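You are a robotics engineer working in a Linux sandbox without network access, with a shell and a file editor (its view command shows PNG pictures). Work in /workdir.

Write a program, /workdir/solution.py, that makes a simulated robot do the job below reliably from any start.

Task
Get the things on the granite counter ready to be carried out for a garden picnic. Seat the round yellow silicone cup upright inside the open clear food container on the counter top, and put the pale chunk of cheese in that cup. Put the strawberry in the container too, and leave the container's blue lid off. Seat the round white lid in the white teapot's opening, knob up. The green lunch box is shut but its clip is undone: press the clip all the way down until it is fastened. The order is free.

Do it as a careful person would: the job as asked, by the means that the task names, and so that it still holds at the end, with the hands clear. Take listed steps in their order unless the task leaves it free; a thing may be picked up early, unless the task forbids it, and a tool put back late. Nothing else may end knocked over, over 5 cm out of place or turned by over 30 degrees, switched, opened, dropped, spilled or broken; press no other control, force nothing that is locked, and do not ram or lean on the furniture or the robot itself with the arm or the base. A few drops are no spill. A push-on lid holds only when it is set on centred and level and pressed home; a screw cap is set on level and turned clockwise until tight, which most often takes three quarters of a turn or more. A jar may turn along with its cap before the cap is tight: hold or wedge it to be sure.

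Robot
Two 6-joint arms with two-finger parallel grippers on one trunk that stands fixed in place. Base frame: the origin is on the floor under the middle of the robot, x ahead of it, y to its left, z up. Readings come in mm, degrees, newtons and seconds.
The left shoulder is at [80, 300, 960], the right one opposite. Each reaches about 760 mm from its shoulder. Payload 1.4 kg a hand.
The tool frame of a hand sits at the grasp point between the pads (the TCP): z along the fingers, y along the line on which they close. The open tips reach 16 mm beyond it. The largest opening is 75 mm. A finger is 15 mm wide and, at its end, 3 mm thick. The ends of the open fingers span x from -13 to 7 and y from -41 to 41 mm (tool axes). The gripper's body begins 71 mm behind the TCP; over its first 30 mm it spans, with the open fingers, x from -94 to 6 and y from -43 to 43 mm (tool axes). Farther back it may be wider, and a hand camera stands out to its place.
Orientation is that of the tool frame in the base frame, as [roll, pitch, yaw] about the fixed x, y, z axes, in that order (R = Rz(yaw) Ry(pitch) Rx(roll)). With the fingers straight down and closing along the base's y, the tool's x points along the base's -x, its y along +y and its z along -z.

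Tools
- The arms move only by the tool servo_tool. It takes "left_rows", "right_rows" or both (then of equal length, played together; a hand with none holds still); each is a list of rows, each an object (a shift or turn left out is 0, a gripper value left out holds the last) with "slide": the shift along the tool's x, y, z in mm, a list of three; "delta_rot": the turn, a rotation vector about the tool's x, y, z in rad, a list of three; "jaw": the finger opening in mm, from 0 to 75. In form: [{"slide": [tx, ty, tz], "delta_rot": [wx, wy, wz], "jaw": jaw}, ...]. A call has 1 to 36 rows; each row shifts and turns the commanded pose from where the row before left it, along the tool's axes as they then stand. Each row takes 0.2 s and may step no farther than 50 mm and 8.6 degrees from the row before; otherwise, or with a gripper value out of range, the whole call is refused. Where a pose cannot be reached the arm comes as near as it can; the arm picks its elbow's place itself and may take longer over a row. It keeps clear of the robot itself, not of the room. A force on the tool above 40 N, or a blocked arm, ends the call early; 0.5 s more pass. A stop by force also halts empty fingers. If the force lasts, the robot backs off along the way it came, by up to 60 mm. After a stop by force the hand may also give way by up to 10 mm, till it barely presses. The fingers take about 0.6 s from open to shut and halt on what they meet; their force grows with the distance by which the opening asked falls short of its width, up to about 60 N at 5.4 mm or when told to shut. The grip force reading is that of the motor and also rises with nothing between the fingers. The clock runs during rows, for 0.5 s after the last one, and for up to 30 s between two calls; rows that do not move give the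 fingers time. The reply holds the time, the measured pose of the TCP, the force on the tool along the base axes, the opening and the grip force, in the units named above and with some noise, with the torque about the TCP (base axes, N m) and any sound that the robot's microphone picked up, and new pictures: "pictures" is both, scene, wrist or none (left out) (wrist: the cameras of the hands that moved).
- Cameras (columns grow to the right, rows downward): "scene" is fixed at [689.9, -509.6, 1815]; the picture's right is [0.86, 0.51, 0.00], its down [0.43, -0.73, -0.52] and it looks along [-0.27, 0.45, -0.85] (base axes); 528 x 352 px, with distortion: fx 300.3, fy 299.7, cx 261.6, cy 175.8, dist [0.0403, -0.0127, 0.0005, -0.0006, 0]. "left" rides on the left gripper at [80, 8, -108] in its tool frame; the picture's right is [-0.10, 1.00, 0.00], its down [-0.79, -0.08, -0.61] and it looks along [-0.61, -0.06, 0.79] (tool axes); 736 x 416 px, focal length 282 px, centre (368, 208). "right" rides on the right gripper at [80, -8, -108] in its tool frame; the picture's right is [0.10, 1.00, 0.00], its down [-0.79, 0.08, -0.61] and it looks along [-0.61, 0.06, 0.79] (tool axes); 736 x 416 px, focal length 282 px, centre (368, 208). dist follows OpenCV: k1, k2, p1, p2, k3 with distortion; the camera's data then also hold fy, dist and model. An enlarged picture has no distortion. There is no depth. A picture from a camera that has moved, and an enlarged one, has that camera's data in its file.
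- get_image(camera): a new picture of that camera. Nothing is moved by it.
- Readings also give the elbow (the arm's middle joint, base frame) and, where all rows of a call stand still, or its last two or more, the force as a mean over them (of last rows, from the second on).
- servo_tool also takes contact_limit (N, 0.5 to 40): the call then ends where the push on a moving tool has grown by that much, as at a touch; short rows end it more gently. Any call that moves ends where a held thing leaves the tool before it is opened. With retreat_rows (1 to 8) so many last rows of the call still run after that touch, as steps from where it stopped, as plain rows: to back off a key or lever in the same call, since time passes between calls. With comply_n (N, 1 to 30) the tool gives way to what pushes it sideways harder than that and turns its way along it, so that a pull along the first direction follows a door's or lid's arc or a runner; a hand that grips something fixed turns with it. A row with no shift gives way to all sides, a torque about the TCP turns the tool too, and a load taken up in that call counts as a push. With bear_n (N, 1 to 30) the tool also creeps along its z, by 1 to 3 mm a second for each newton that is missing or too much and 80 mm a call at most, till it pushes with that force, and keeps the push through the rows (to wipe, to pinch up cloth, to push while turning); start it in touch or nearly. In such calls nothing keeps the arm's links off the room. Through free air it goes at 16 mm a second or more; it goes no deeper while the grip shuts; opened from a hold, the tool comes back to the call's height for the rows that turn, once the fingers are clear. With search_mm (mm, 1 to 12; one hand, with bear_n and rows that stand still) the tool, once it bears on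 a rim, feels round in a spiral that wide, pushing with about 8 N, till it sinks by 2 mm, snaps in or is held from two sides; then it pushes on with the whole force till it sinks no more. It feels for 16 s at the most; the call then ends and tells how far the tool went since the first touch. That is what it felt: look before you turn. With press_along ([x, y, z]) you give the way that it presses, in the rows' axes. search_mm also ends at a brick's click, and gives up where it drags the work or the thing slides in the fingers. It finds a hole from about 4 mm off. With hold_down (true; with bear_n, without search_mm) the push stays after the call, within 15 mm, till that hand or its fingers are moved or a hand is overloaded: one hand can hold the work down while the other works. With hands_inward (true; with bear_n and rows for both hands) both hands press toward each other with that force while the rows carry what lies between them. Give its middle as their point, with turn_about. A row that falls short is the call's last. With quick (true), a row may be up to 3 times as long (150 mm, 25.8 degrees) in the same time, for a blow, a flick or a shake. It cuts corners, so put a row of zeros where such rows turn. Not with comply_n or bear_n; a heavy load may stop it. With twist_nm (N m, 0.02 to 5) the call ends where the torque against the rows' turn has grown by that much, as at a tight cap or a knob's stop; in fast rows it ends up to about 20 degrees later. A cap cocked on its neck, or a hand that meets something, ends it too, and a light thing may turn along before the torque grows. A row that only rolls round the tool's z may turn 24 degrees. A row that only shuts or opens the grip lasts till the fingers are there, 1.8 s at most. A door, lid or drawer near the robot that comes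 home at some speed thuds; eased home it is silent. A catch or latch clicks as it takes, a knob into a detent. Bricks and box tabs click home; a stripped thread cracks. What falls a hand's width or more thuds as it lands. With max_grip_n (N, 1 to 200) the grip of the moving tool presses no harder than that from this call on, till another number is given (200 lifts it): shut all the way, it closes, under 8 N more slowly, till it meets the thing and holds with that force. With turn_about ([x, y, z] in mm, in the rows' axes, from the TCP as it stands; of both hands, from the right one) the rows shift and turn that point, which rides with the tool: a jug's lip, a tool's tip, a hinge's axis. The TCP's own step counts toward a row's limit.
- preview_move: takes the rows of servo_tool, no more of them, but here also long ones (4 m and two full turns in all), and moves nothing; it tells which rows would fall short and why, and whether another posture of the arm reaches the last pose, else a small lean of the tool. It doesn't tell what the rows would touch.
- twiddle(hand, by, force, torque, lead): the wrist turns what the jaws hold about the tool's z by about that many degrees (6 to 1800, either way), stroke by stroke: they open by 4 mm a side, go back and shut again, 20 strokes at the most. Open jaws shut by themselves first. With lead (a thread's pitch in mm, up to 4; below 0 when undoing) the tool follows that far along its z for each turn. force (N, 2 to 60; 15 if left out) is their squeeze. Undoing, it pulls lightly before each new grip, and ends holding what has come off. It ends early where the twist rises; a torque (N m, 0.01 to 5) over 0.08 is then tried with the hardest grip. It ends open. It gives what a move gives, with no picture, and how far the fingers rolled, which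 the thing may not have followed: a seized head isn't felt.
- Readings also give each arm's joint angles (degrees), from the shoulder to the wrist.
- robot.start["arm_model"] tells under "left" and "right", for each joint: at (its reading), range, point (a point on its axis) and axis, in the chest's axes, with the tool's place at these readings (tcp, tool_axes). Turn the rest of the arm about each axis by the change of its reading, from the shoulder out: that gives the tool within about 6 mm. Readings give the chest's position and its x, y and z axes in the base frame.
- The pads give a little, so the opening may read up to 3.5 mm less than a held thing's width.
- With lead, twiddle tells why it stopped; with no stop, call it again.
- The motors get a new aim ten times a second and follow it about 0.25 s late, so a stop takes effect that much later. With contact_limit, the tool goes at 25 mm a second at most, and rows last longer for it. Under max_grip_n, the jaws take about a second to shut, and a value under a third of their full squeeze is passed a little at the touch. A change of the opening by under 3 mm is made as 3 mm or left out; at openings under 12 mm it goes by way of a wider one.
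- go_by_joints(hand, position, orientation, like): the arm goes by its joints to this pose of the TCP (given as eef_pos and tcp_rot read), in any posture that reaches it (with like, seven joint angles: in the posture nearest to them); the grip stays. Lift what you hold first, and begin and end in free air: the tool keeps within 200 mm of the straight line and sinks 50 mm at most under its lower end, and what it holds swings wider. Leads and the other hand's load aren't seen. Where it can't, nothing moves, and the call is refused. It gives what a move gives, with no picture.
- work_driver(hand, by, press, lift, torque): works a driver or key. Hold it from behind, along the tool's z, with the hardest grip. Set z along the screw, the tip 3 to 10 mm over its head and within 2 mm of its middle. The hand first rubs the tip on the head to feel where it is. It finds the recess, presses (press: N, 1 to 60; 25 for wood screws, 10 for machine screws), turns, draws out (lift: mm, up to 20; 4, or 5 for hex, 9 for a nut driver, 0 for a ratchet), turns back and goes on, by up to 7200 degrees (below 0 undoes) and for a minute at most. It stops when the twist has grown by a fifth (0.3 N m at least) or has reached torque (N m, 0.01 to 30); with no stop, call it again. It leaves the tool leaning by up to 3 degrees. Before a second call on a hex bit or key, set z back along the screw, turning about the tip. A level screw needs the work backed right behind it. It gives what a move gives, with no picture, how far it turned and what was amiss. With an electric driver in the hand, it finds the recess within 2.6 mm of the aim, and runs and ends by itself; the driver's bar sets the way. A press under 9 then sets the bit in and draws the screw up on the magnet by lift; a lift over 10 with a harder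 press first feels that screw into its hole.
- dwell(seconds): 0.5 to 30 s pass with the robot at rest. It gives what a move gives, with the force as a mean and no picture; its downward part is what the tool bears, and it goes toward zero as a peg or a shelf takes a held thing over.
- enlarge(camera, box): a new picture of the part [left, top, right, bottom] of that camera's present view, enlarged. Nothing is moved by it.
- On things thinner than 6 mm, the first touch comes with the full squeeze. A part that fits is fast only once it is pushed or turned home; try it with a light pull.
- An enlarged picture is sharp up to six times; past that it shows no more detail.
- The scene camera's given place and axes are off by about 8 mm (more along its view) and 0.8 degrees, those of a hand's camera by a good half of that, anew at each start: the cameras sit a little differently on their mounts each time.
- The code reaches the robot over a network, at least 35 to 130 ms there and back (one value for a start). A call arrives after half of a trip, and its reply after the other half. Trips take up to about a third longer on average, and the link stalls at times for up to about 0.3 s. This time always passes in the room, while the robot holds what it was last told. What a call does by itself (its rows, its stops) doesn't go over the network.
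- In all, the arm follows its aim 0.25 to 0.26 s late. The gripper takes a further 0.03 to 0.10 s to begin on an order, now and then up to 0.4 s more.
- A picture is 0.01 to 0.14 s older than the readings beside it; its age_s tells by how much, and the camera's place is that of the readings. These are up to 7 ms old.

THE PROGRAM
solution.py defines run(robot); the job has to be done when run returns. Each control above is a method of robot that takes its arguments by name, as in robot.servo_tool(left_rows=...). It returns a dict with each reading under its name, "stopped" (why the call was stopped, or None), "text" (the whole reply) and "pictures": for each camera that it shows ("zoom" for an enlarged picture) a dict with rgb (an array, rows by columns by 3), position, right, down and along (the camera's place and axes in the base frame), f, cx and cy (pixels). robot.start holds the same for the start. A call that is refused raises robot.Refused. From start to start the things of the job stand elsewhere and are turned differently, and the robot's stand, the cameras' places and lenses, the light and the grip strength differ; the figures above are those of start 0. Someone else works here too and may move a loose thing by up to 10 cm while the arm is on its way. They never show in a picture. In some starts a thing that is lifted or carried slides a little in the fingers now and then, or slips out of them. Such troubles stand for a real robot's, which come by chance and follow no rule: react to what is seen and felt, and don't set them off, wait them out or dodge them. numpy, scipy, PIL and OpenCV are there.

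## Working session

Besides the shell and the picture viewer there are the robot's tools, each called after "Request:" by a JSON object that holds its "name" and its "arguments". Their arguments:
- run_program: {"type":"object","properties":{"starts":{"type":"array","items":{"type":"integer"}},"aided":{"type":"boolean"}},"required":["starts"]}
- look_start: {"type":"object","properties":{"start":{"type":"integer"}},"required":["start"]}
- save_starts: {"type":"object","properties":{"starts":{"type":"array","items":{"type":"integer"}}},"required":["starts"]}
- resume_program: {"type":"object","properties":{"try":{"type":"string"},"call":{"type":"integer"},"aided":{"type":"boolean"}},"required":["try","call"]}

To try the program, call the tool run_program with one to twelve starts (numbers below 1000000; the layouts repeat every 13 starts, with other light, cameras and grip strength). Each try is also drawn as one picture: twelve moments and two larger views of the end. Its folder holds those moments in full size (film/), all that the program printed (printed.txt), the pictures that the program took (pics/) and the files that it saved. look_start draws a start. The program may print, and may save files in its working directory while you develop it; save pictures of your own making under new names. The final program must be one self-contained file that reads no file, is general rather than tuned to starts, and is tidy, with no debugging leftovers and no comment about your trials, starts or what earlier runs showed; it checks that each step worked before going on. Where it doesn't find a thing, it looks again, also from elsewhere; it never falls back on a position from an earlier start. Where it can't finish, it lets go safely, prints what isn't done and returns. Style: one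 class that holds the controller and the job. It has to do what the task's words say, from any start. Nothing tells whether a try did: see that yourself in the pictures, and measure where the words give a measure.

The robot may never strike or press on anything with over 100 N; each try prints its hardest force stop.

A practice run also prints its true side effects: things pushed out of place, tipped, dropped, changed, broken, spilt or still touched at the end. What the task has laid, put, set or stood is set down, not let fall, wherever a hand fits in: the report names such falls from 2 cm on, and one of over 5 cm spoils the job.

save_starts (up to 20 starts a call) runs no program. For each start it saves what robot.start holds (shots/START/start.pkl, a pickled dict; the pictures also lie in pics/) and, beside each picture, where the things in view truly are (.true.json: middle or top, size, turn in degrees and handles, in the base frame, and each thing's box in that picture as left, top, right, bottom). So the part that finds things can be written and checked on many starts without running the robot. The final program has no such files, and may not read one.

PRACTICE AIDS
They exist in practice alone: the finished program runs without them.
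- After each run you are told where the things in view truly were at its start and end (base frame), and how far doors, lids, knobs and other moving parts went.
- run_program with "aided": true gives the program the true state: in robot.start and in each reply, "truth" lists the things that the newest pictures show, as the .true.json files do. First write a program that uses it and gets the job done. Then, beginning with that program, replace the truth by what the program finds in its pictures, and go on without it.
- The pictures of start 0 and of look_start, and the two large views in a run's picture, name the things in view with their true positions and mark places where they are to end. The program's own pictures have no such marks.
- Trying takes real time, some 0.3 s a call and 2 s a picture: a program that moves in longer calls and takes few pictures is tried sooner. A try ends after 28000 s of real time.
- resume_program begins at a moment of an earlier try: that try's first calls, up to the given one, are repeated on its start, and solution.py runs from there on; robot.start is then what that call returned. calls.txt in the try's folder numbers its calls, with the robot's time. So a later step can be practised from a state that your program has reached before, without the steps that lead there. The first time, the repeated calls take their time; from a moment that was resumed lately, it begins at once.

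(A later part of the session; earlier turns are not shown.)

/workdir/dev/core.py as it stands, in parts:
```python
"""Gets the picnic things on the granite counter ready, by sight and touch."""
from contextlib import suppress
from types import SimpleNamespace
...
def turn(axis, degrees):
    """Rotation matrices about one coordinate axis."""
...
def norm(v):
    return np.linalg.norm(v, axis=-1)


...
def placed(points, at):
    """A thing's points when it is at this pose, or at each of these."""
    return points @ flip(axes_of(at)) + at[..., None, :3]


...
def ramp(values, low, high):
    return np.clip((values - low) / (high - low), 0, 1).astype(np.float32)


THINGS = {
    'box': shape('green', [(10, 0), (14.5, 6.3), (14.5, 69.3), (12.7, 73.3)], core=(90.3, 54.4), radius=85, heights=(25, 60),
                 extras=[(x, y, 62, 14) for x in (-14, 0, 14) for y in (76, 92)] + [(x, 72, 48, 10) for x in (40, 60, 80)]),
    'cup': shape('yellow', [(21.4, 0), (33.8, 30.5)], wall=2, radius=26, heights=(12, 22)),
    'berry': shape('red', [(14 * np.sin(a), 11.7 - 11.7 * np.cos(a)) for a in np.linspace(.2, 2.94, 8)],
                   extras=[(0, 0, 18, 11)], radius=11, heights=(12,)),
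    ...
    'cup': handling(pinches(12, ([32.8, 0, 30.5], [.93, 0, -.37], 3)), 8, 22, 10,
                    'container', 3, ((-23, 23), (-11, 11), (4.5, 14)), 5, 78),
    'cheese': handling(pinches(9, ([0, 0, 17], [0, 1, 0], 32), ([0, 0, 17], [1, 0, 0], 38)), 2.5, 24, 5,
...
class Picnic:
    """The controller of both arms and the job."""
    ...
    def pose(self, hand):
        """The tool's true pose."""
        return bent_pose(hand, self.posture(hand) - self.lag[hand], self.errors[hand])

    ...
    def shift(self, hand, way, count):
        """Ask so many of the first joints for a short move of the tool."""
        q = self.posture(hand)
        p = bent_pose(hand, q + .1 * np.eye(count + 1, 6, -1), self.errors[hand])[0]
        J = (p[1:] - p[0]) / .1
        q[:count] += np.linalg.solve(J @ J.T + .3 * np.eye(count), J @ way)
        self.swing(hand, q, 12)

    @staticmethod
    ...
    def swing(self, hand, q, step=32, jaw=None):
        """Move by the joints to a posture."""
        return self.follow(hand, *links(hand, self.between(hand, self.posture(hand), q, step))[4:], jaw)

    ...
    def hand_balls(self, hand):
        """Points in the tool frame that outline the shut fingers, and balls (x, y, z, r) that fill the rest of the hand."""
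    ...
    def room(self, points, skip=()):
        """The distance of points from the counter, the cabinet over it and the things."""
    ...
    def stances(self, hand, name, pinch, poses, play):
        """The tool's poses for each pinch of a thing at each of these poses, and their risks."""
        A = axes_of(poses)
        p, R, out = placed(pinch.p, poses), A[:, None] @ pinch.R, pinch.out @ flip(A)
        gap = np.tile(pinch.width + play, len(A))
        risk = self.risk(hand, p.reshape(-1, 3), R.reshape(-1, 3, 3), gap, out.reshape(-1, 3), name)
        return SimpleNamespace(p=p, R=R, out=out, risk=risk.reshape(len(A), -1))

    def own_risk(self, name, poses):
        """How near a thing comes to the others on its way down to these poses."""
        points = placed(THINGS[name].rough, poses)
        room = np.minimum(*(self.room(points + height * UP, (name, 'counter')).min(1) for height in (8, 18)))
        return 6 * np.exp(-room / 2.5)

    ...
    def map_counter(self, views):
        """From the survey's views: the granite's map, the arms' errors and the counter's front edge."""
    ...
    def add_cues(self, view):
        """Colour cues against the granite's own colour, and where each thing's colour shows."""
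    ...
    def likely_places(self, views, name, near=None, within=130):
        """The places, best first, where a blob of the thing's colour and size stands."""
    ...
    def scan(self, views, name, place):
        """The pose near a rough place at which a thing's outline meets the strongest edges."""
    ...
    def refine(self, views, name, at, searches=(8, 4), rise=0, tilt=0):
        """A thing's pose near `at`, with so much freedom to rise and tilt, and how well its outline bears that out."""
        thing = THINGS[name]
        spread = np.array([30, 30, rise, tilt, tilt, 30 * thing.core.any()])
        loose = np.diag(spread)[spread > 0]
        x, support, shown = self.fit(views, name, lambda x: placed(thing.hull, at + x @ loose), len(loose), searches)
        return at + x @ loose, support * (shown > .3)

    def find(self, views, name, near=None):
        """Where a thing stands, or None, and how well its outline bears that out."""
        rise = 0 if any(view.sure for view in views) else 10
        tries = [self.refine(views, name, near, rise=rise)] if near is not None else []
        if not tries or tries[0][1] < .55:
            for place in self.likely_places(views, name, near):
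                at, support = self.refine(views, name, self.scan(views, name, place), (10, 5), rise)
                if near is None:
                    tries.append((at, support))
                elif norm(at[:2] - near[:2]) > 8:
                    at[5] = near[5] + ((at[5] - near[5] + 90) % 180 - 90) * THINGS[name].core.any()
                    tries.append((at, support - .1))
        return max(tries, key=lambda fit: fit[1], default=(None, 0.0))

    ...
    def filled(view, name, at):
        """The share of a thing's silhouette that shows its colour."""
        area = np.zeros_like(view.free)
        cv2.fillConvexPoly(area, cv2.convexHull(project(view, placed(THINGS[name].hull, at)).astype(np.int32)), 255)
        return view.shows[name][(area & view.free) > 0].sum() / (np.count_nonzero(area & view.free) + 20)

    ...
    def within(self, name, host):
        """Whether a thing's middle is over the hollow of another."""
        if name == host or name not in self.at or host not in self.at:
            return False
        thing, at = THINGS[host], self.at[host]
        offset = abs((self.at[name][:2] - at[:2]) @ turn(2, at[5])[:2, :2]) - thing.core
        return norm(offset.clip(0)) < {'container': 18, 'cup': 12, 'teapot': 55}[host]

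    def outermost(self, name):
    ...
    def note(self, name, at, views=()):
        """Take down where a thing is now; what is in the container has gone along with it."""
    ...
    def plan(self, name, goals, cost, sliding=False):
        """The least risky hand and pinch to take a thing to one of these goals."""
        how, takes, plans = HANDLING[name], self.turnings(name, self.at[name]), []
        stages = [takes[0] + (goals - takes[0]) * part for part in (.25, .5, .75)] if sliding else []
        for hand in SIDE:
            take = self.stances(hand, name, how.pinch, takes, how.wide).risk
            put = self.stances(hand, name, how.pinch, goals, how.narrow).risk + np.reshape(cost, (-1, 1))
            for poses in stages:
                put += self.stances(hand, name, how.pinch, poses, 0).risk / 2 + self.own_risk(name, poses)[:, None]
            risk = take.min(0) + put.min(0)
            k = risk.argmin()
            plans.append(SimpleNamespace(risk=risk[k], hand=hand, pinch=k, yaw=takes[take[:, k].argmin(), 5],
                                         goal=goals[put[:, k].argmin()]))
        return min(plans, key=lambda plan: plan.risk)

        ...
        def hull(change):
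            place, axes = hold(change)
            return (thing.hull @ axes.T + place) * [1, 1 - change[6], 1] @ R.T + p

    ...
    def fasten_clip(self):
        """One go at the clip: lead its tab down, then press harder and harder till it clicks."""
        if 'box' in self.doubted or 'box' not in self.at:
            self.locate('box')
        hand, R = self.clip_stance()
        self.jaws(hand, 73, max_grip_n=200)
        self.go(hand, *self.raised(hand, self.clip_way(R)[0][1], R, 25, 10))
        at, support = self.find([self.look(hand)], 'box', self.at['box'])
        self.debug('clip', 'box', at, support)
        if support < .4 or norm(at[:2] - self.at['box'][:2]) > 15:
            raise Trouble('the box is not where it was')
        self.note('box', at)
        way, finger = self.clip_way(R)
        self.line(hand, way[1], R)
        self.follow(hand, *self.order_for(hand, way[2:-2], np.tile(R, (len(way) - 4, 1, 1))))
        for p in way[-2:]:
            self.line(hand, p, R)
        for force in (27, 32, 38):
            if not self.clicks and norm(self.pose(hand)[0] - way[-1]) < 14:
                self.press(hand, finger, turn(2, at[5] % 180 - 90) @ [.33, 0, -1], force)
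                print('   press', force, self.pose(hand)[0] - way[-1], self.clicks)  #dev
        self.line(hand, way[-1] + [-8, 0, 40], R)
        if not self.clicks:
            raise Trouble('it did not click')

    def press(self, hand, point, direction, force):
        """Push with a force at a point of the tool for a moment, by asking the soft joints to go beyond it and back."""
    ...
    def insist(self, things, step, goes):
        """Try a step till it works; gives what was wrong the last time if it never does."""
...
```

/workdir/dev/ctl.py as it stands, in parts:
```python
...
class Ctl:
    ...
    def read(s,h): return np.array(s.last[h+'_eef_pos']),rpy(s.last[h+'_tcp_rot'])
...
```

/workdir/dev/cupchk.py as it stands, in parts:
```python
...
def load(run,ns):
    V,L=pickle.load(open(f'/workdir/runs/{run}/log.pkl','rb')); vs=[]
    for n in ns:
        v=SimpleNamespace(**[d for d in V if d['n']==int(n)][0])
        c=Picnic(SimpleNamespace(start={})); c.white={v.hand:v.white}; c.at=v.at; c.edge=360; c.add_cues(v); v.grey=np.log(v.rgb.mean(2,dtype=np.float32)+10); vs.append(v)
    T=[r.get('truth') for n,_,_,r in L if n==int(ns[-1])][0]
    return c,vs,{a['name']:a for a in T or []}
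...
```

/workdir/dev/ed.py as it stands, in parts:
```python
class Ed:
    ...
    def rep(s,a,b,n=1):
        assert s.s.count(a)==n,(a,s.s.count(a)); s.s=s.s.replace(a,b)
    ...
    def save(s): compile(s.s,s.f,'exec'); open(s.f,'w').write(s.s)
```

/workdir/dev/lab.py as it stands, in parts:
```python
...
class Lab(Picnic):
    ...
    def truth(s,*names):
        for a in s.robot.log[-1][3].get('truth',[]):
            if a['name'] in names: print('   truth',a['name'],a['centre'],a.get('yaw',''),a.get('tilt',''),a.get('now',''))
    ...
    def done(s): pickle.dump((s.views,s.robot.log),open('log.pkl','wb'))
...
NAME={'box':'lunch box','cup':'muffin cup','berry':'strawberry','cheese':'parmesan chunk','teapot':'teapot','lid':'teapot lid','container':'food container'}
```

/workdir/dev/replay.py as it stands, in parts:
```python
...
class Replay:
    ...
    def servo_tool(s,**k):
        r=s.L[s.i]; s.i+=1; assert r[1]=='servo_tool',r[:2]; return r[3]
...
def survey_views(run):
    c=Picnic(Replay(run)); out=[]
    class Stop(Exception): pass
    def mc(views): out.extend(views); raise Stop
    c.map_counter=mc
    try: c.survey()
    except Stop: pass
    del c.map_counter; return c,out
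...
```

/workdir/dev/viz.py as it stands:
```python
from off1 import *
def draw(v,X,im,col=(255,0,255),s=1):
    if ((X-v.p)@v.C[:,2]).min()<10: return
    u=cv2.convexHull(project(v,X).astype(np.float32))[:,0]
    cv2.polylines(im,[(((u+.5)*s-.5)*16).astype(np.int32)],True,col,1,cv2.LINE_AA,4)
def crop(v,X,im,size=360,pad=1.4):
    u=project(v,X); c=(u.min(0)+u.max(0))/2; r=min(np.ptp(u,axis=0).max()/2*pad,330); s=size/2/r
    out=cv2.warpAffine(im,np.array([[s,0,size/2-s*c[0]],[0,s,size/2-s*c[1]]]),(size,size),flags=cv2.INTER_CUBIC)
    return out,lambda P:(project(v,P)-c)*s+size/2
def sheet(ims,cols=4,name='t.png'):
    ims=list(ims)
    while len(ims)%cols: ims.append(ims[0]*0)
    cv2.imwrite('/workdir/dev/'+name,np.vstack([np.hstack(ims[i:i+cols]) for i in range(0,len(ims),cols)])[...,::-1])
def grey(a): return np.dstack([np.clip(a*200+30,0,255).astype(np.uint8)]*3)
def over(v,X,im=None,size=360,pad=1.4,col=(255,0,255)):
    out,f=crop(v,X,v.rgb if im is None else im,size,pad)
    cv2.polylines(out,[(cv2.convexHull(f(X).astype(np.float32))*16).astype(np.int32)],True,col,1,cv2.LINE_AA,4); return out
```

```bash
cd /workdir/dev
cat replay.py; cat v4.py; cat cupchk.py | head -30; grep -n "^{'box" ../runs/052_start26/log.txt; grep mark ../runs/052_start{26,31,33,38}/log.txt
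```

```text
from viz import *
from PIL import Image
import re
class Replay:
    Refused=KeyError
    def __init__(s,run):
        s.L=pickle.load(open(f'/workdir/runs/{run}/log.pkl','rb'))[1]; s.i=0
        s.P=[f for f in sorted(glob.glob(f'/workdir/runs/{run}/pics/*.png')) if '/000_' not in f]; s.start=s.L[0][3]
    def servo_tool(s,**k):
        r=s.L[s.i]; s.i+=1; assert r[1]=='servo_tool',r[:2]; return r[3]
    def get_image(s,camera):
        r=s.L[s.i]; s.i+=1; assert r[1]=='get_image'; f=s.P.pop(0); j=json.load(open(f[:-3]+'json')); j['rgb']=np.array(Image.open(f))[...,:3]
        return {'pictures':{camera:j}}
def survey_views(run):
    c=Picnic(Replay(run)); out=[]
    class Stop(Exception): pass
    def mc(views): out.extend(views); raise Stop
    c.map_counter=mc
    try: c.survey()
    except Stop: pass
    del c.map_counter; return c,out
if __name__=='__main__':
    c,V=survey_views(sys.argv[1]); c.knit(V); ims=[]
    for v in V[5:]:
        im=v.rgb.copy()
        for u in v.granite: cv2.circle(im,tuple(u.astype(int).tolist()),2,(255,0,255),-1)
        print(len(v.granite)); ims.append(cv2.resize(im,None,fx=.7,fy=.7,interpolation=cv2.INTER_AREA))
    sheet(ims,3)
from viz import *
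# whole views with the believed things drawn in: RUN:n ...
ims=[]; C={}
for a in sys.argv[1:]:
    run,ns=a.split(':')
    if run not in C: C[run]=pickle.load(open(f'/workdir/runs/{run}/log.pkl','rb'))[0]
    for n in ns.split(','):
        v=SimpleNamespace(**min(C[run],key=lambda d:abs(d['n']-int(n)))); n=str(v.n); im=v.rgb.copy()
        for k,at in v.at.items():
            draw(v,placed(THINGS[k].hull,at),im)
            if k=='teapot':
                X=placed(THINGS[k].extras[:,:3],at)
                for u,d in zip(project(v,X),(X-v.p)@v.C[:,2]):
                    if d>10: cv2.circle(im,tuple(u.astype(int).tolist()),3,(0,255,0),-1)
        cv2.putText(im,run[:3]+run[9:]+':'+n,(4,22),0,.7,(255,0,0),2); ims.append(cv2.resize(im,None,fx=.7,fy=.7,interpolation=cv2.INTER_AREA))
sheet(ims,3)
from viz import *
import time
def load(run,ns):
    V,L=pickle.load(open(f'/workdir/runs/{run}/log.pkl','rb')); vs=[]
    for n in ns:
        v=SimpleNamespace(**[d for d in V if d['n']==int(n)][0])
        c=Picnic(SimpleNamespace(start={})); c.white={v.hand:v.white}; c.at=v.at; c.edge=360; c.add_cues(v); v.grey=np.log(v.rgb.mean(2,dtype=np.float32)+10); vs.append(v)
    T=[r.get('truth') for n,_,_,r in L if n==int(ns[-1])][0]
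    return c,vs,{a['name']:a for a in T or []}
if __name__=='__main__':
  ims=[]
  for a in sys.argv[2:]:
    run,ns=a.split(':'); c,vs,T=load(run,ns.split(',')); name=sys.argv[1]
    for k in range(1,len(vs)+1):
        at,s=c.find(vs[:k],name,standing(*c.at[name][[0,1,5]],3))
        print(a,k,at,round(s,2),'fill',round(c.filled(vs[k-1],name,at),2),end=' ')
        if name=='cup':
            t=time.time(); fits=[]
            for h in range(0,360,45):
                lean=turn(2,h)@[25,0,0]; st=at+np.r_[0,0,10,lean[:2],0]; st[:2]-=np.cross(lean,UP)[:2]*.2
                fits.append(c.refine(vs[:k],name,st,(8,4),rise=6,tilt=10))
            f,b=max(fits,key=lambda f:f[1]); print('| free',f,round(b,2),round(time.time()-t,1),end=' ')
        else: f=at
        t=T.get(NAME[name]); print(t and (t['centre'],t['tilt']))
    ims+=[over(v,placed(THINGS[name].hull,f),size=260,pad=1.8) for v in vs]
  sheet(ims,5)
2:{'box': array([586.1, 382.8,  90.1]), 'cup': array([583.5, 216.9,   0. ]), 'berry': array([435. , 294.5,   0. ]), 'cheese': array([654.6, 526.1,  -0.2]), 'teapot': array([ 619.5, -294.5,  180. ]), 'lid': array([415.7, -32.4,   0. ]), 'container': array([573.6,  98.1,  14.1])}
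../runs/052_start26/log.txt:mark surveyed call 32
../runs/052_start26/log.txt:mark lid call 117
../runs/052_start26/log.txt:mark berry call 149
../runs/052_start26/log.txt:mark cup call 183
../runs/052_start26/log.txt:mark cheese call 275
../runs/052_start31/log.txt:mark surveyed call 32
../runs/052_start31/log.txt:mark lid call 78
../runs/052_start31/log.txt:mark berry call 107
../runs/052_start31/log.txt:mark cup call 139
../runs/052_start31/log.txt:mark cheese call 173
../runs/052_start33/log.txt:mark surveyed call 32
../runs/052_start33/log.txt:mark lid call 67
../runs/052_start33/log.txt:mark berry call 95
../runs/052_start33/log.txt:mark cup call 134
../runs/052_start33/log.txt:mark cheese call 163
../runs/052_start38/log.txt:mark surveyed call 32
../runs/052_start38/log.txt:mark lid call 62
../runs/052_start38/log.txt:mark berry call 149
../runs/052_start38/log.txt:mark cup call 203
../runs/052_start38/log.txt:mark cheese call 258
```

```bash
cd /workdir/dev; cat viz.py; cat > svy.py <<'E'
from replay import *
import os
def surveyed(run):
    f=f'/workdir/dev/cache/{run}.pkl'; os.makedirs('/workdir/dev/cache',exist_ok=True)
    if not os.path.exists(f):
        c,V=survey_views(run); V=c.map_counter(V); d={k:v for k,v in c.__dict__.items() if k!='robot'}
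        for v in V: [v.__dict__.pop(k) for k in('cues','shows','clear')]
        pickle.dump((d,V),open(f,'wb'))
    d,V=pickle.load(open(f,'rb')); c=Picnic(SimpleNamespace(start={})); c.__dict__.update(d)
    for v in V: c.add_cues(v)
    st=int(run.split('start')[1]); T={a['name']:a for a in json.load(open(f'/workdir/shots/{st%13}/pics/000_scene.true.json'))} if 0 else None
    return c,V
if __name__=='__main__':
  for run in sys.argv[1:]:
    c,V=surveyed(run); print(run,len(V),'edge',c.edge)
    for name in THINGS:
        out=[]
        for place in c.likely_places(V,name):
            at,s=c.refine(V,name,c.scan(V,name,place),(10,5))
            fl=[c.filled(v,name,at) for v in V if (at[:3]-v.p)@v.C[:,2]>30]; fl=[f for f in fl if f>0]
            out.append(f'{at[:2].round()} s{s:.2f} f{np.median(fl) if fl else 0:.2f}x{len(fl)}')
        print('  ',name,' | '.join(out))
        at,s=c.find(V,name)
        if s>.3: c.note(name,at,V)
E
python3 svy.py 052_start26 052_start38 052_start33
```

```text
from off1 import *
def draw(v,X,im,col=(255,0,255),s=1):
    if ((X-v.p)@v.C[:,2]).min()<10: return
    u=cv2.convexHull(project(v,X).astype(np.float32))[:,0]
    cv2.polylines(im,[(((u+.5)*s-.5)*16).astype(np.int32)],True,col,1,cv2.LINE_AA,4)
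def crop(v,X,im,size=360,pad=1.4):
    u=project(v,X); c=(u.min(0)+u.max(0))/2; r=min(np.ptp(u,axis=0).max()/2*pad,330); s=size/2/r
    out=cv2.warpAffine(im,np.array([[s,0,size/2-s*c[0]],[0,s,size/2-s*c[1]]]),(size,size),flags=cv2.INTER_CUBIC)
    return out,lambda P:(project(v,P)-c)*s+size/2
def sheet(ims,cols=4,name='t.png'):
    ims=list(ims)
    while len(ims)%cols: ims.append(ims[0]*0)
    cv2.imwrite('/workdir/dev/'+name,np.vstack([np.hstack(ims[i:i+cols]) for i in range(0,len(ims),cols)])[...,::-1])
def grey(a): return np.dstack([np.clip(a*200+30,0,255).astype(np.uint8)]*3)
def over(v,X,im=None,size=360,pad=1.4,col=(255,0,255)):
    out,f=crop(v,X,v.rgb if im is None else im,size,pad)
    cv2.polylines(out,[(cv2.convexHull(f(X).astype(np.float32))*16).astype(np.int32)],True,col,1,cv2.LINE_AA,4); return out
052_start26 10 edge 369.0
   box [586. 383.] s0.61 f0.95x8
   cup [584. 217.] s0.71 f0.84x9
   berry [435. 294.] s0.91 f0.82x4
   cheese [413.  76.] s0.74 f0.92x7 | [655. 526.] s1.00 f0.07x4 | [689. 583.] s0.00 f0.10x4
   teapot [564.  94.] s0.18 f0.62x9 | [ 619. -295.] s0.63 f0.85x8 | [1022.   84.] s0.12 f0.58x7
   lid [416. -32.] s0.84 f0.69x8 | [ 758. -412.] s0.11 f0.86x7 | [665. 115.] s0.17 f0.38x9
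   container [574.  98.] s0.81 f0.89x9 | [1022.   50.] s0.21 f0.89x8 | [1023.  -76.] s0.27 f0.85x8
052_start38 10 edge 516.0
   box [733. 319.] s0.60 f0.85x9
   cup [579. 188.] s0.87 f0.82x9 | [882. 377.] s0.10 f0.14x5 | [875. 304.] s0.05 f0.18x6
   berry [632. 105.] s0.78 f0.55x9
   cheese [604.  15.] s0.62 f0.82x8 | [618. 278.] s0.21 f0.29x8 | [619. 344.] s0.20 f0.16x7
   teapot [ 726. -330.] s0.53 f0.81x8 | [716.  -8.] s0.20 f0.60x9 | [628. 599.] s0.05 f0.19x4
   lid [ 571. -153.] s0.73 f0.77x8 | [706. -13.] s0.23 f0.29x8 | [741. -21.] s0.10 f0.34x8
   container [728.  -9.] s0.69 f0.89x9 | [651. 646.] s0.07 f0.41x4 | [ 823. -517.] s0.16 f0.59x8
052_start33 10 edge 366.0
   box [583. 298.] s0.68 f0.95x8
   cup [561. 132.] s0.80 f0.86x9 | [696. 371.] s0.09 f0.00x7
   berry [412. 112.] s0.91 f0.71x5
   cheese [455. -67.] s0.71 f0.89x8 | [495. 265.] s0.16 f0.22x6 | [497. 238.] s0.11 f0.36x6
   teapot [554.  -4.] s0.18 f0.67x8 | [ 653. -266.] s0.69 f0.77x8 | [1024.  155.] s0.09 f0.63x8
   lid [ 457. -311.] s0.71 f0.66x4 | [635. -15.] s0.14 f0.72x8 | [547.   8.] s0.19 f0.61x8
   container [554. -13.] s0.80 f0.98x8 | [1020.  150.] s0.19 f0.79x8 | [ 683. -526.] s0.15 f0.87x6
```

```bash
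cd /workdir/dev; cat rows.py; python3 rows.py 052_start33 121 134; python3 v4.py 052_start33:121,125,129,134,152,163
```

```text
from lab import *
import sys
V,L=pickle.load(open(f'/workdir/runs/{sys.argv[1]}/log.pkl','rb')); a,b=int(sys.argv[2]),int(sys.argv[3])
c=Picnic(SimpleNamespace(start={}))
for n,name,kw,r in L:
    h='left' if 'left_rows' in kw else 'right' if 'right_rows' in kw else None
    if not h: continue
    if a<=n<=b:
        p0,R=c.reading(h); p=p0.copy(); R0=R.copy()
        for w in kw[h+'_rows']: p=p+R@w.get('slide',[0,0,0]); R=R@spin(np.degrees(w.get('delta_rot',[0,0,0])))
    c.reply=r
    if a<=n<=b: p1,R1=c.reading(h); print(n,len(kw[h+'_rows']),'asked',p-p0,unspin(R@R0.T),'went',p1-p0,unspin(R1@R0.T),'F',np.array(r[h+'_force']),'t',r['t'])
121 1 asked [ 2.8 -0.7  0.4] [-0.1 -0.2  0.1] went [ 4.  -2.4  3.4] [-0.5 -0.8  0. ] F [-1.3  0.6  0. ] t 233.4
123 4 asked [  0.6  -0.9 -42.2] [ 2.3  3.6 -0.5] went [  2.2  -1.3 -37.1] [ 1.9  3.  -0.4] F [ 0.1 -0.2  1.9] t 235.5
124 1 asked [-0.9  1.4 -5.4] [0.4 0.6 0.1] went [-0.9  0.9 -7. ] [0.5 0.8 0.1] F [-1.9 -0.4  0.8] t 236.3
126 4 asked [ -0.6   0.9 -31.3] [1.7 2.9 0. ] went [  1.5   0.  -29.4] [ 1.5  2.2 -0. ] F [0.  0.1 1.8] t 238.6
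127 1 asked [-1.   0.6 -2. ] [ 0.2  0.3 -0. ] went [-0.8 -0.9 -0.8] [ 0.   0.2 -0. ] F [-6.4  3.9  0. ] t 239.4
129 4 asked [0. 0. 0.] [0. 0. 0.] went [0.8 0.1 0.6] [-0.1 -0.2 -0. ] F [-1.2  1.   1.4] t 241.2
130 2 asked [ 2.6  4.4 20.4] [-1.1 -1.8  0.5] went [1.2 3.4 1.5] [-0.3  0.2  0.2] F [ 0.7 -0.6 -1.4] t 242.3
131 2 asked [ 0.9  1.7 19.3] [-1.  -1.7  0.2] went [-0.5  3.4 17.8] [-0.4 -1.5  0.2] F [ 9.4 -5.2  2.2] t 243.3
132 5 asked [-1.8  1.4 39.5] [-2.1 -3.6  0. ] went [-1.9  2.2 37.5] [-1.9 -3.2  0. ] F [-0.1 -0.3 -2.6] t 244.9
133 12 asked [-15.9   1.7  -5.3] [-25.5  23.9  43.5] went [-16.3   2.9   8.6] [-26.6  22.3  42.8] F [-4.6  2.8 -2.7] t 248.2
```

View /workdir/dev/t.png

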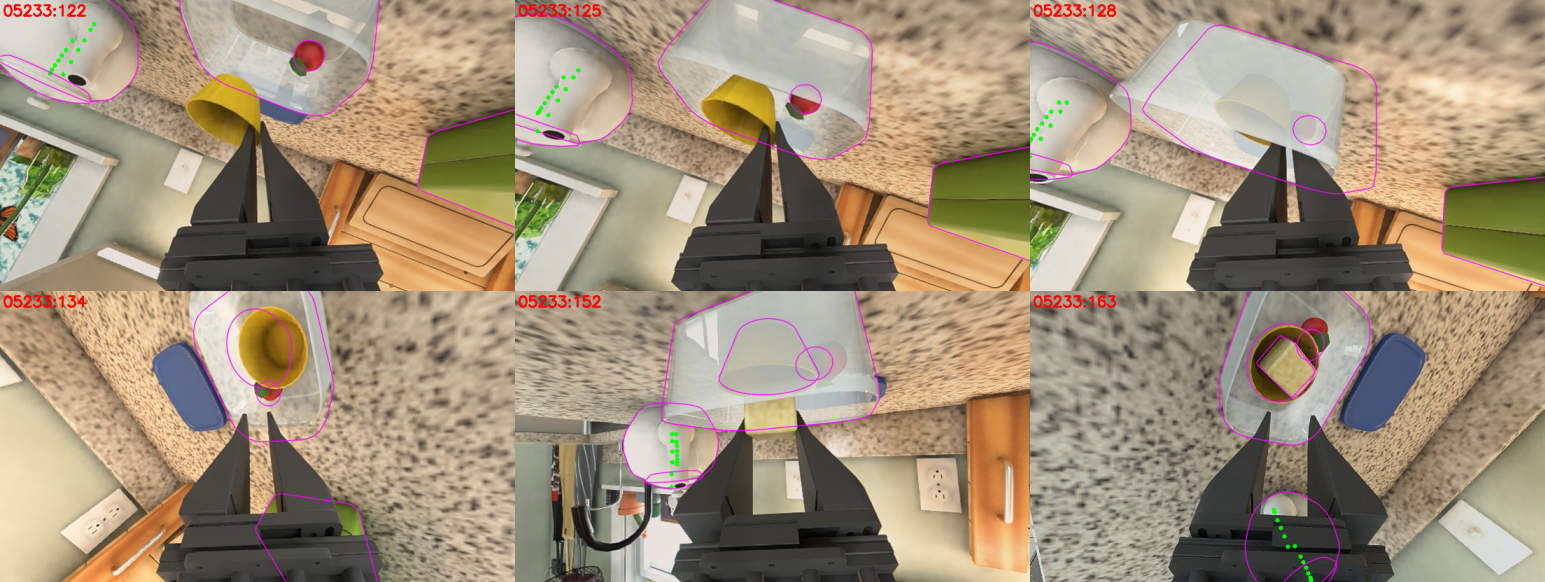

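```bash
cd /workdir/dev; cat > tr.py <<'E'
from lab import *
import sys
V,L=pickle.load(open(f'/workdir/runs/{sys.argv[1]}/log.pkl','rb')); a,b=int(sys.argv[2]),int(sys.argv[3]); names=[NAME[n] for n in sys.argv[4:]]
for n,name,kw,r in L:
    if a<=n<=b and r.get('truth'): print(n,name,[(t['name'][:6],t['centre'],t.get('yaw'),t.get('tilt')) for t in r['truth'] if t['name'] in names])
E
python3 tr.py 052_start33 118 134 container cup berry; sed -n '/\[119\]/,/\[134\]/p' ../runs/052_start33/log.txt | cut -c1-200; python3 - <<'E'
from viz import *
V,L=pickle.load(open('/workdir/runs/052_start33/log.pkl','rb'))
ims=[]
for n in (125,128):
    v=SimpleNamespace(**[d for d in V if d['n']==n][0]); im=v.rgb.copy()
    p,R=v.poses[v.hand]; h=v.held; X=(THINGS['cup'].hull@h['axes'].T+h['place'])@R.T+p
    draw(v,X,im,(0,255,0)); draw(v,placed(THINGS['container'].hull,v.at['container']),im); ims.append(im)
    c=Picnic(SimpleNamespace(start={})); c.at=v.at; c.edge=360; c.mount={v.hand:(np.array([80,8,-108.]),np.eye(3))}
    f,b=c.hand_balls(v.hand); f=f+np.sign(f[:,1:2])*[0,v.gaps[v.hand]/2,0]
    print(n,'cup room',c.room(X,('counter',)).min(),'finger',c.room(f@R.T+p,('counter',)).min(),'body',(c.room(b[:,:3]@R.T+p)-b[:,3]).round(0)[np.argsort(c.room(b[:,:3]@R.T+p)-b[:,3])[:4]],np.argsort(c.room(b[:,:3]@R.T+p)-b[:,3])[:4], 'cam',v.p)
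sheet(ims,2)
E
```

```text
118 servo_tool [('muffin', [514.0, -16.0, 1030.0], -91.0, 6), ('food c', [550.0, -13.0, 943.0], -90.0, 0), ('strawb', [572.0, 13.0, 932.0], 67.0, 23)]
119 get_image [('muffin', [514.0, -16.0, 1030.0], -91.0, 6), ('food c', [550.0, -13.0, 943.0], -90.0, 0), ('strawb', [572.0, 13.0, 932.0], 67.0, 23)]
120 servo_tool [('muffin', [549.0, -28.0, 1009.0], -91.0, 7), ('food c', [550.0, -13.0, 943.0], -90.0, 0), ('strawb', [572.0, 13.0, 932.0], 67.0, 23)]
121 servo_tool [('muffin', [553.0, -31.0, 1013.0], -91.0, 8), ('food c', [550.0, -13.0, 943.0], -90.0, 0), ('strawb', [572.0, 13.0, 932.0], 67.0, 23)]
122 get_image [('muffin', [553.0, -31.0, 1013.0], -91.0, 8), ('food c', [550.0, -13.0, 943.0], -90.0, 0), ('strawb', [572.0, 13.0, 932.0], 67.0, 23)]
123 servo_tool [('muffin', [555.0, -31.0, 974.0], -91.0, 4), ('food c', [550.0, -13.0, 943.0], -90.0, 0), ('strawb', [572.0, 13.0, 932.0], 67.0, 23)]
124 servo_tool [('muffin', [554.0, -31.0, 966.0], -91.0, 4), ('food c', [550.0, -13.0, 943.0], -90.0, 0), ('strawb', [572.0, 13.0, 932.0], 67.0, 23)]
125 get_image [('muffin', [554.0, -31.0, 966.0], -91.0, 4), ('food c', [550.0, -13.0, 943.0], -90.0, 0), ('strawb', [572.0, 13.0, 932.0], 67.0, 23)]
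126 servo_tool [('muffin', [554.0, -30.0, 936.0], -91.0, 2), ('food c', [551.0, -32.0, 943.0], -89.0, 0), ('strawb', [570.0, 3.0, 933.0], 64.0, 20)]
127 servo_tool [('muffin', [554.0, -30.0, 936.0], -92.0, 2), ('food c', [551.0, -32.0, 943.0], -89.0, 0), ('strawb', [570.0, 3.0, 932.0], 65.0, 21)]
128 get_image [('muffin', [554.0, -30.0, 936.0], -92.0, 2), ('food c', [551.0, -32.0, 943.0], -89.0, 0), ('strawb', [570.0, 4.0, 932.0], 68.0, 22)]
129 servo_tool [('muffin', [544.0, -32.0, 937.0], -125.0, 3), ('food c', [548.0, -29.0, 946.0], -92.0, 3), ('strawb', [568.0, 4.0, 934.0], 66.0, 19)]
130 servo_tool [('muffin', [541.0, -27.0, 934.0], -131.0, 1), ('food c', [546.0, -27.0, 943.0], -95.0, 0), ('strawb', [567.0, 7.0, 932.0], 63.0, 22)]
131 servo_tool [('muffin', [540.0, -27.0, 934.0], -132.0, 0), ('food c', [546.0, -27.0, 943.0], -95.0, 0), ('strawb', [567.0, 7.0, 932.0], 63.0, 23)]
132 servo_tool [('muffin', [540.0, -27.0, 934.0], -132.0, 0), ('food c', [546.0, -27.0, 943.0], -95.0, 0), ('strawb', [567.0, 7.0, 932.0], 63.0, 23)]
133 servo_tool [('muffin', [540.0, -27.0, 934.0], -132.0, 0), ('food c', [546.0, -27.0, 943.0], -95.0, 0), ('strawb', [567.0, 7.0, 932.0], 63.0, 23)]
134 get_image [('muffin', [540.0, -27.0, 934.0], -132.0, 0), ('food c', [546.0, -27.0, 943.0], -95.0, 0), ('strawb', [567.0, 7.0, 932.0], 63.0, 23)]
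 [119] look left 185 moved [-0.5 -0.5 -0.5] at [ 506.2   15.5 1047.3] tilt 42
   hold [ 0.1  0.   0.1  0.  -0.1  0.   0.2]
   in hand cup [ 518.6  -17.1 1031.4] [ -1.   -5.5 100.3] d [ 0.1 -0.  -0.1] sup 0.71 fill 0.72 gap 4.4 6.1 TRUE [ 514.  -16. 1030.] -91.0 6
   host container [555.3 -12.5 942.8] [ 0.   0.  89.9] d [ 1.4 -0.2  0. ] sup 0.89 fill 0.87 gap 4.4 6.1 TRUE [550. -13. 943.] -90.0 0
 [122] look left 213 moved [ 0.3  0.  -0.2] at [ 544.3    1.  1028.9] tilt 44
   hold [-0.   0.  -0.   0.   0.   0.   0.2]
   in hand cup [ 557.4  -31.7 1013.8] [ -1.7  -6.8 101. ] d [-0.  0.  0.] sup 0.74 fill 0.72 gap 4.4 6.2 TRUE [ 553.  -31. 1013.] -91.0 8
   host container [554.6 -12.2 942.8] [ 0.  0. 90.] d [0.7 0.1 0. ] sup 0.85 fill 0.87 gap 4.4 6.2 TRUE [550. -13. 943.] -90.0 0
 [125] look left 223 moved [ 0.  -0.1  0.3] at [546.    0.6 984.8] tilt 39
   hold [-0.1  0.  -0.1  0.   0.1  0.   0.2]
   in hand cup [557.9 -31.4 967.7] [  0.5  -2.9 100.7] d [-0.1  0.   0.1] sup 0.76 fill 0.72 gap 4.4 5.9 TRUE [554. -31. 966.] -91.0 4
   host container [554.4 -12.4 942.8] [ 0.   0.  90.7] d [ 0.5 -0.1  0. ] sup 0.89 fill 0.81 gap 4.4 5.9 TRUE [550. -13. 943.] -90.0 0
   down cup [558.7 -31.  936. ] [  1.9  -0.5 100.7] d [ 1.  -0.6  1.4] sup 0.00 gap 4.4 6.2 TRUE [554. -30. 936.] -92.0 2
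 [134] look left 372 moved [-0.2 -0.1  0. ] at [ 531.1   12.2 1021.4] tilt 30
125 cup room 13.200378782444085 finger 29.0 body [47. 58. 59. 69.] [ 4  2 10  0] cam [ 420.4    3.  1021.3]
128 cup room 3.0 finger 9.394147114027968 body [19. 29. 31. 37.] [ 4  2 10  5] cam [423.5   1.9 996.2]
```

View /workdir/dev/t.png

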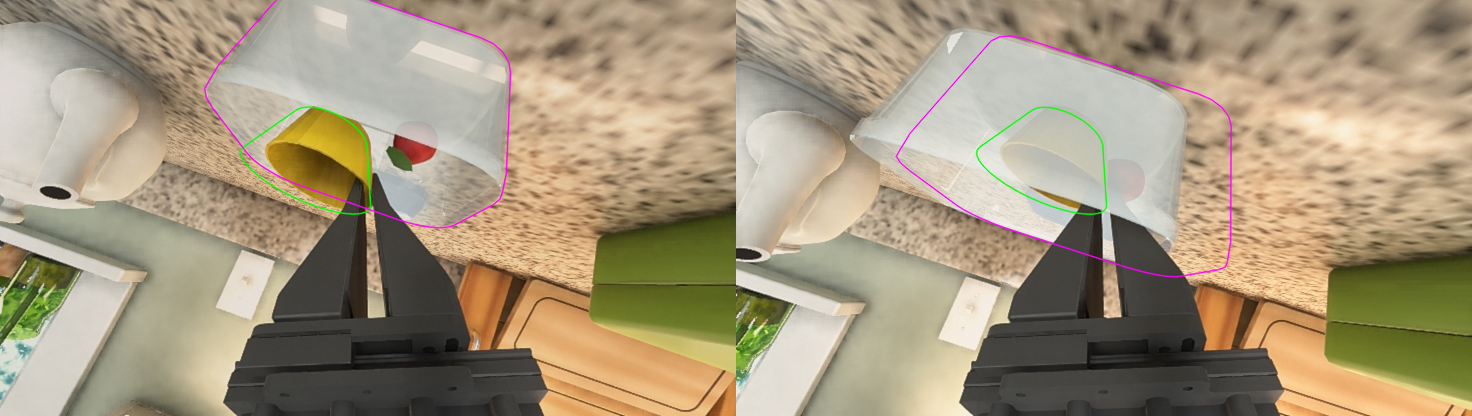

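```bash
cd /workdir; cat > solution.py <<'E'
import sys
sys.path.insert(0,'/workdir/dev')
from lab import *
def run(robot):
    V,L=pickle.load(open('/workdir/runs/052_start33/log.pkl','rb'))
    rows=[kw for n,_,kw,_ in L if n==126][0]['left_rows']
    for w in rows:
        if not w: continue
        for k in range(3):
            r=robot.servo_tool(left_rows=[{a:(np.array(b)/3).tolist() for a,b in w.items()}],pictures='wrist')
            print(np.round(r['left_eef_pos'],0),[(t['centre'],t.get('yaw'),t.get('tilt')) for t in r['truth'] if t['name'] in('muffin cup','food container','strawberry')])
    robot.enlarge(camera='left',box=[150,0,550,230])
E
```

```text
(no output)
```

Request:
{"name": "resume_program", "arguments": {"try": "052_start33", "call": 125, "aided": true}}

```text
start 33: the program ran to its end; ended at 244 s after 10 calls; force stops 0; side effects: muffin cup is still touched; picture: runs/053_start33/film.png
truly, at the start (base frame, mm): muffin cup middle [557.0, 131.0, 930.0], turned -97.0 degrees; food container middle [550.0, -13.0, 943.0], turned -90.0 degrees; parmesan chunk middle [451.0, -68.0, 927.0], turned 146.0 degrees; strawberry middle [409.0, 111.0, 928.0], turned 90.0 degrees; teapot lid middle [452.0, -312.0, 934.0], turned 179.0 degrees; teapot middle [646.0, -264.0, 973.0], turned -55.0 degrees; lunch box clip middle [489.0, 297.0, 976.0], turned to 90.0 degrees (shut 0.0, open 90.0); dishwasher start button middle [376.0, -275.0, 835.0], slid to -0.0 (shut 0.0, open 3.0); lunch box middle [576.0, 297.0, 936.0], turned -90.0 degrees; lunch box lid middle [577.0, 299.0, 982.0], turned to -0.0 degrees (shut 0.0, open 105.0); narrow cabinet drawer middle [581.0, 437.0, 775.0], slid to 0.0 (shut 0.0, open 400.0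); carrot end middle [580.0, -560.0, 706.0], turned 10.0 degrees
truly, at the end (base frame, mm): muffin cup middle [552.0, -29.0, 935.0], turned -91.0 degrees; food container middle [550.0, -15.0, 943.0], turned -90.0 degrees; strawberry middle [571.0, 12.0, 932.0], turned 68.0 degrees; teapot lid middle [650.0, -266.0, 1043.0], turned -179.0 degrees; teapot middle [646.0, -264.0, 973.0], turned -55.0 degrees; lid middle [720.0, -13.0, 919.0], turned -90.0 degrees; lunch box middle [576.0, 297.0, 936.0], turned -90.0 degrees; lunch box lid middle [577.0, 299.0, 982.0], turned to -0.0 degrees (shut 0.0, open 105.0)
truly, parts that move: lunch box clip turns from 0 (shut) to 90 (open) degrees: 90 at the start, 90 to 90 on the way, 90 at the end; dishwasher start button slides from 0 (shut) to 3 (open) mm: -0 at the start, -0 to -0 on the way, -0 at the end; lunch box lid turns from 0 (shut) to 105 (open) degrees: -0 at the start, -0 to -0 on the way, -0 at the end; narrow cabinet drawer slides from 0 (shut) to 400 (open) mm: 0 at the start, 0 to 0 on the way, 0 at the end; garbage disposal switch turns from -24 (shut) to 24 (open) degrees: -24 at the start, -24 to -24 on the way, -24 at the end
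[546.   2. 977.] [([554.0, -30.0, 962.0], -91.0, 3), ([550.0, -13.0, 943.0], -90.0, 0), ([572.0, 13.0, 932.0], 67.0, 23)]
[546.   2. 973.] [([554.0, -30.0, 958.0], -91.0, 3), ([550.0, -13.0, 943.0], -90.0, 0), ([572.0, 13.0, 932.0], 67.0, 23)]
[546.   2. 969.] [([553.0, -30.0, 954.0], -91.0, 3), ([550.0, -13.0, 943.0], -90.0, 0), ([572.0, 13.0, 932.0], 67.0, 23)]
[546.   2. 966.] [([553.0, -30.0, 950.0], -91.0, 3), ([550.0, -13.0, 943.0], -90.0, 0), ([572.0, 13.0, 932.0], 67.0, 23)]
[546.   3. 962.] [([553.0, -30.0, 947.0], -91.0, 3), ([550.0, -13.0, 943.0], -90.0, 0), ([572.0, 13.0, 932.0], 67.0, 23)]
[545.   3. 959.] [([553.0, -30.0, 943.0], -91.0, 2), ([550.0, -13.0, 943.0], -90.0, 0), ([572.0, 13.0, 932.0], 67.0, 23)]
[545.   3. 954.] [([552.0, -29.0, 938.0], -91.0, 2), ([550.0, -13.0, 943.0], -90.0, 0), ([572.0, 13.0, 932.0], 67.0, 23)]
[546.   3. 953.] [([553.0, -30.0, 937.0], -91.0, 2), ([550.0, -13.0, 943.0], -90.0, 0), ([572.0, 13.0, 932.0], 67.0, 23)]
[545.   3. 952.] [([553.0, -29.0, 935.0], -91.0, 2), ([550.0, -15.0, 943.0], -90.0, 0), ([571.0, 12.0, 932.0], 68.0, 23)]
```

```bash
cd /workdir/dev; cat > putstat.py <<'E'
from lab import *
import sys,glob,re
for f in sorted(sum([glob.glob(f'/workdir/runs/{r}_start*/log.pkl') for r in sys.argv[1:]],[])):
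    V,L=pickle.load(open(f,'rb')); txt=open(f[:-3]+'txt').read()
    for name in('berry','cup','cheese'):
        D=[v for v in V if v['held'] and v['held']['name']==name]
        if not D: continue
        n=D[-1]['n']; n0=D[-2]['n']
        def T(k,what):
            for m,_,_,r in L[k-1:]:
                for t in r.get('truth',[]):
                    if t['name']==NAME[what]: return t
        def c(k,what): return np.array(T(k,what)['centre'])
        print(f.split('/')[3],name,n,'z down',c(n,name)[2],'tilt',T(n,name)['tilt'],'cont moved: descent',(c(n,'container')-c(n0,'container'))[:2],'open',(c(n+1,'container')-c(n,'container')),'lift',(c(n+5,'container')-c(n+1,'container'))[:2],'thing after',(c(n+5,name)-c(n,name)),T(n+5,name)['tilt'])
E
python3 putstat.py 050 052 | sort -k2,2 -k6,6n
```

```text
052_start28 berry 104 z down 934.0 tilt 27 cont moved: descent [0. 0.] open [0. 0. 0.] lift [0. 0.] thing after [ 2.  0. -2.] 23
052_start33 berry 89 z down 936.0 tilt 24 cont moved: descent [0. 0.] open [0. 0. 0.] lift [0. 0.] thing after [ 1.  1. -4.] 23
050_start4 berry 94 z down 940.0 tilt 17 cont moved: descent [0. 0.] open [0. 0. 0.] lift [0. 0.] thing after [ 2. -1. -8.] 23
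052_start26 berry 143 z down 941.0 tilt 30 cont moved: descent [0. 0.] open [0. 0. 0.] lift [0. 0.] thing after [-2. -1. -9.] 23
052_start38 berry 143 z down 941.0 tilt 21 cont moved: descent [0. 0.] open [0. 0. 0.] lift [0. 0.] thing after [ 1. -1. -9.] 23
052_start31 berry 102 z down 944.0 tilt 28 cont moved: descent [0. 0.] open [0. 0. 0.] lift [0. 0.] thing after [  0.   5. -12.] 53
052_start36 berry 93 z down 944.0 tilt 14 cont moved: descent [0. 0.] open [0. 0. 0.] lift [0. 0.] thing after [ -3.   0. -12.] 23
050_start1 berry 92 z down 945.0 tilt 10 cont moved: descent [0. 0.] open [0. 0. 0.] lift [0. 0.] thing after [-12.   4. -13.] 73
052_start29 berry 97 z down 945.0 tilt 23 cont moved: descent [0. 0.] open [0. 0. 0.] lift [0. 0.] thing after [  3.  -2. -13.] 22
052_start35 berry 87 z down 945.0 tilt 18 cont moved: descent [0. 0.] open [0. 0. 0.] lift [0. 0.] thing after [ -3.   2. -13.] 23
050_start6 berry 85 z down 946.0 tilt 18 cont moved: descent [0. 0.] open [-1.  0.  0.] lift [0. 0.] thing after [  9.   1. -14.] 23
050_start12 berry 141 z down 947.0 tilt 13 cont moved: descent [0. 0.] open [0. 0. 0.] lift [0. 0.] thing after [-11.  -3. -15.] 23
052_start26 cheese 269 z down 950.0 tilt 3 cont moved: descent [ 1. -1.] open [0. 0. 0.] lift [0. 0.] thing after [ 0.  0. -1.] 4
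050_start4 cheese 157 z down 951.0 tilt 7 cont moved: descent [0. 0.] open [0. 0. 0.] lift [0. 0.] thing after [-1.  0. -4.] 12
052_start33 cheese 156 z down 951.0 tilt 1 cont moved: descent [0. 0.] open [0. 0. 0.] lift [0. 0.] thing after [0. 0. 0.] 1
052_start31 cheese 167 z down 952.0 tilt 9 cont moved: descent [0. 0.] open [0. 0. 0.] lift [0. 0.] thing after [ 1.  0. -1.] 8
052_start35 cheese 146 z down 952.0 tilt 9 cont moved: descent [0. 0.] open [0. 0. 0.] lift [0. 0.] thing after [-1.  1. -4.] 13
052_start28 cheese 172 z down 953.0 tilt 11 cont moved: descent [ 1. -1.] open [0. 0. 0.] lift [0. 0.] thing after [ 3.  1. -7.] 24
052_start29 cheese 157 z down 953.0 tilt 7 cont moved: descent [0. 0.] open [0. 0. 0.] lift [0. 0.] thing after [-3.  0. -8.] 22
052_start36 cheese 158 z down 953.0 tilt 5 cont moved: descent [0. 0.] open [0. 0. 0.] lift [0. 0.] thing after [ 1. -1. -5.] 6
052_start38 cheese 251 z down 953.0 tilt 17 cont moved: descent [0. 0.] open [0. 0. 0.] lift [0. 0.] thing after [  3.  -3. -10.] 40
050_start6 cheese 147 z down 954.0 tilt 2 cont moved: descent [1. 0.] open [0. 0. 0.] lift [0. 0.] thing after [-2.  0. -3.] 10
050_start1 cheese 197 z down 961.0 tilt 2 cont moved: descent [0. 0.] open [0. 0. 0.] lift [0. 0.] thing after [  7.   2. -16.] 59
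050_start12 cheese 234 z down 964.0 tilt 6 cont moved: descent [0. 0.] open [0. 0. 0.] lift [0. 0.] thing after [ -5.  -7. -21.] 82
052_start33 cup 128 z down 936.0 tilt 2 cont moved: descent [  1. -19.] open [-3.  3.  3.] lift [-2.  2.] thing after [-14.   3.  -2.] 0
050_start4 cup 123 z down 937.0 tilt 4 cont moved: descent [0. 0.] open [0. 0. 0.] lift [0. 0.] thing after [ 0.  0. -3.] 0
052_start26 cup 177 z down 937.0 tilt 9 cont moved: descent [1. 1.] open [0. 0. 0.] lift [0. 0.] thing after [ 2. -1. -3.] 0
052_start28 cup 138 z down 937.0 tilt 5 cont moved: descent [ 5. 10.] open [-1. -2.  0.] lift [0. 0.] thing after [ 2.  5. -3.] 0
052_start35 cup 115 z down 937.0 tilt 5 cont moved: descent [3. 0.] open [0. 0. 0.] lift [0. 0.] thing after [ 0.  2. -3.] 0
050_start6 cup 118 z down 939.0 tilt 3 cont moved: descent [0. 0.] open [0. 0. 0.] lift [0. 0.] thing after [ 1. -1. -5.] 0
052_start36 cup 124 z down 939.0 tilt 4 cont moved: descent [0. 0.] open [0. 0. 0.] lift [0. 0.] thing after [ 1.  0. -5.] 0
052_start38 cup 197 z down 940.0 tilt 5 cont moved: descent [0. 0.] open [0. 0. 0.] lift [0. 0.] thing after [ 6. -6. -6.] 0
050_start12 cup 201 z down 941.0 tilt 3 cont moved: descent [0. 0.] open [0. 0. 0.] lift [0. 0.] thing after [ 2. -1. -7.] 0
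052_start31 cup 134 z down 942.0 tilt 5 cont moved: descent [0. 0.] open [0. 0. 0.] lift [0. 0.] thing after [ 9. -2. -8.] 1
050_start1 cup 165 z down 943.0 tilt 5 cont moved: descent [0. 0.] open [0. 0. 0.] lift [0. 0.] thing after [ 3. -3. -9.] 0
052_start29 cup 126 z down 944.0 tilt 2 cont moved: descent [0. 0.] open [0. 0. 0.] lift [0. 0.] thing after [ -1.  -3. -10.] 2
```

```bash
cd /workdir/dev; cat ed.py; cat > e9.py <<'E'
from ed import *
e=Ed()
e.rep("((-23, 23), (-11, 11), (4.5, 14)), 5, 78)","((-23, 23), (-11, 11), (7, 14)), 5, 78)")
e.rep("        self.swing(hand, q, 12)\n","        self.swing(hand, q, 6 if way[2] < 0 else 12)\n")
e.rep("from contextlib import suppress","from contextlib import contextmanager, suppress")
e.rep("""        return norm(offset.clip(0)) < {'container': 18, 'cup': 12, 'teapot': 55}[host]
""","""        return norm(offset.clip(0)) < {'container': 18, 'cup': 12, 'teapot': 55}.get(host, 0)

    @contextmanager
    def without(self, name):
        \"\"\"Plan as if a thing had left its place with all that is in it.\"\"\"
        everything = self.at
        self.at = {other: at for other, at in everything.items() if other != name and not self.within(other, name)}
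        yield
        self.at = everything
""")
e.rep("""            put = self.stances(hand, name, how.pinch, goals, how.narrow).risk + np.reshape(cost, (-1, 1))
            for poses in stages:
                put += self.stances(hand, name, how.pinch, poses, 0).risk / 2 + self.own_risk(name, poses)[:, None]
""","""            with self.without(name):
                put = self.stances(hand, name, how.pinch, goals, how.narrow).risk + np.reshape(cost, (-1, 1))
                for poses in stages:
                    put += self.stances(hand, name, how.pinch, poses, 0).risk / 2 + self.own_risk(name, poses)[:, None]
""")
e.rep("""                if near is None:
                    tries.append((at, support))
""","""                if near is None:
                    shares = [self.filled(view, name, at) for view in views if (at[:3] - view.p) @ view.C[:, 2] > 30]
                    tries.append((at, support * ramp(np.median([share for share in shares if share] or 0), .1, .4)))
""")
e.rep("""        for force in (27, 32, 38):
            if not self.clicks and norm(self.pose(hand)[0] - way[-1]) < 14:
                self.press(hand, finger, turn(2, at[5] % 180 - 90) @ [.33, 0, -1], force)
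""","""        for force in (27, 35, 43, 51):
            slid = norm((self.pose(hand)[0] - way[-1])[:2])
            if not self.clicks and slid < 14:
                forward = 2.3 + .26 * force - slid / 5
                self.press(hand, finger, turn(2, at[5] % 180 - 90) @ [forward / force, 0, -1], force)
""")
e.rep("self.pose(hand)[0] - way[-1], self.clicks)  #dev","self.pose(hand)[0] - way[-1], self.clicks); self.truth('lunch box', 'lunch box clip')  #dev")
e.save()
E
python3 e9.py; cat > /workdir/solution.py <<'E'
import sys
sys.path.insert(0,'/workdir/dev')
from lab import *
def run(robot):
    c=Lab(robot,'/workdir/runs/052_start31/cheese.pkl')
    print(c.insist(('box',),c.fasten_clip,4)); c.done()
E
```

```text
class Ed:
    def __init__(s,f='/workdir/dev/core.py'): s.f=f; s.s=open(f).read()
    def rep(s,a,b,n=1):
        assert s.s.count(a)==n,(a,s.s.count(a)); s.s=s.s.replace(a,b)
    def span(s,a,b,new):
        assert s.s.count(a)==1,(a,s.s.count(a))
        i=s.s.index(a); j=s.s.index(b,i+1) if b else len(s.s); s.s=s.s[:i]+new+s.s[j:]
    def save(s): compile(s.s,s.f,'exec'); open(s.f,'w').write(s.s)
```

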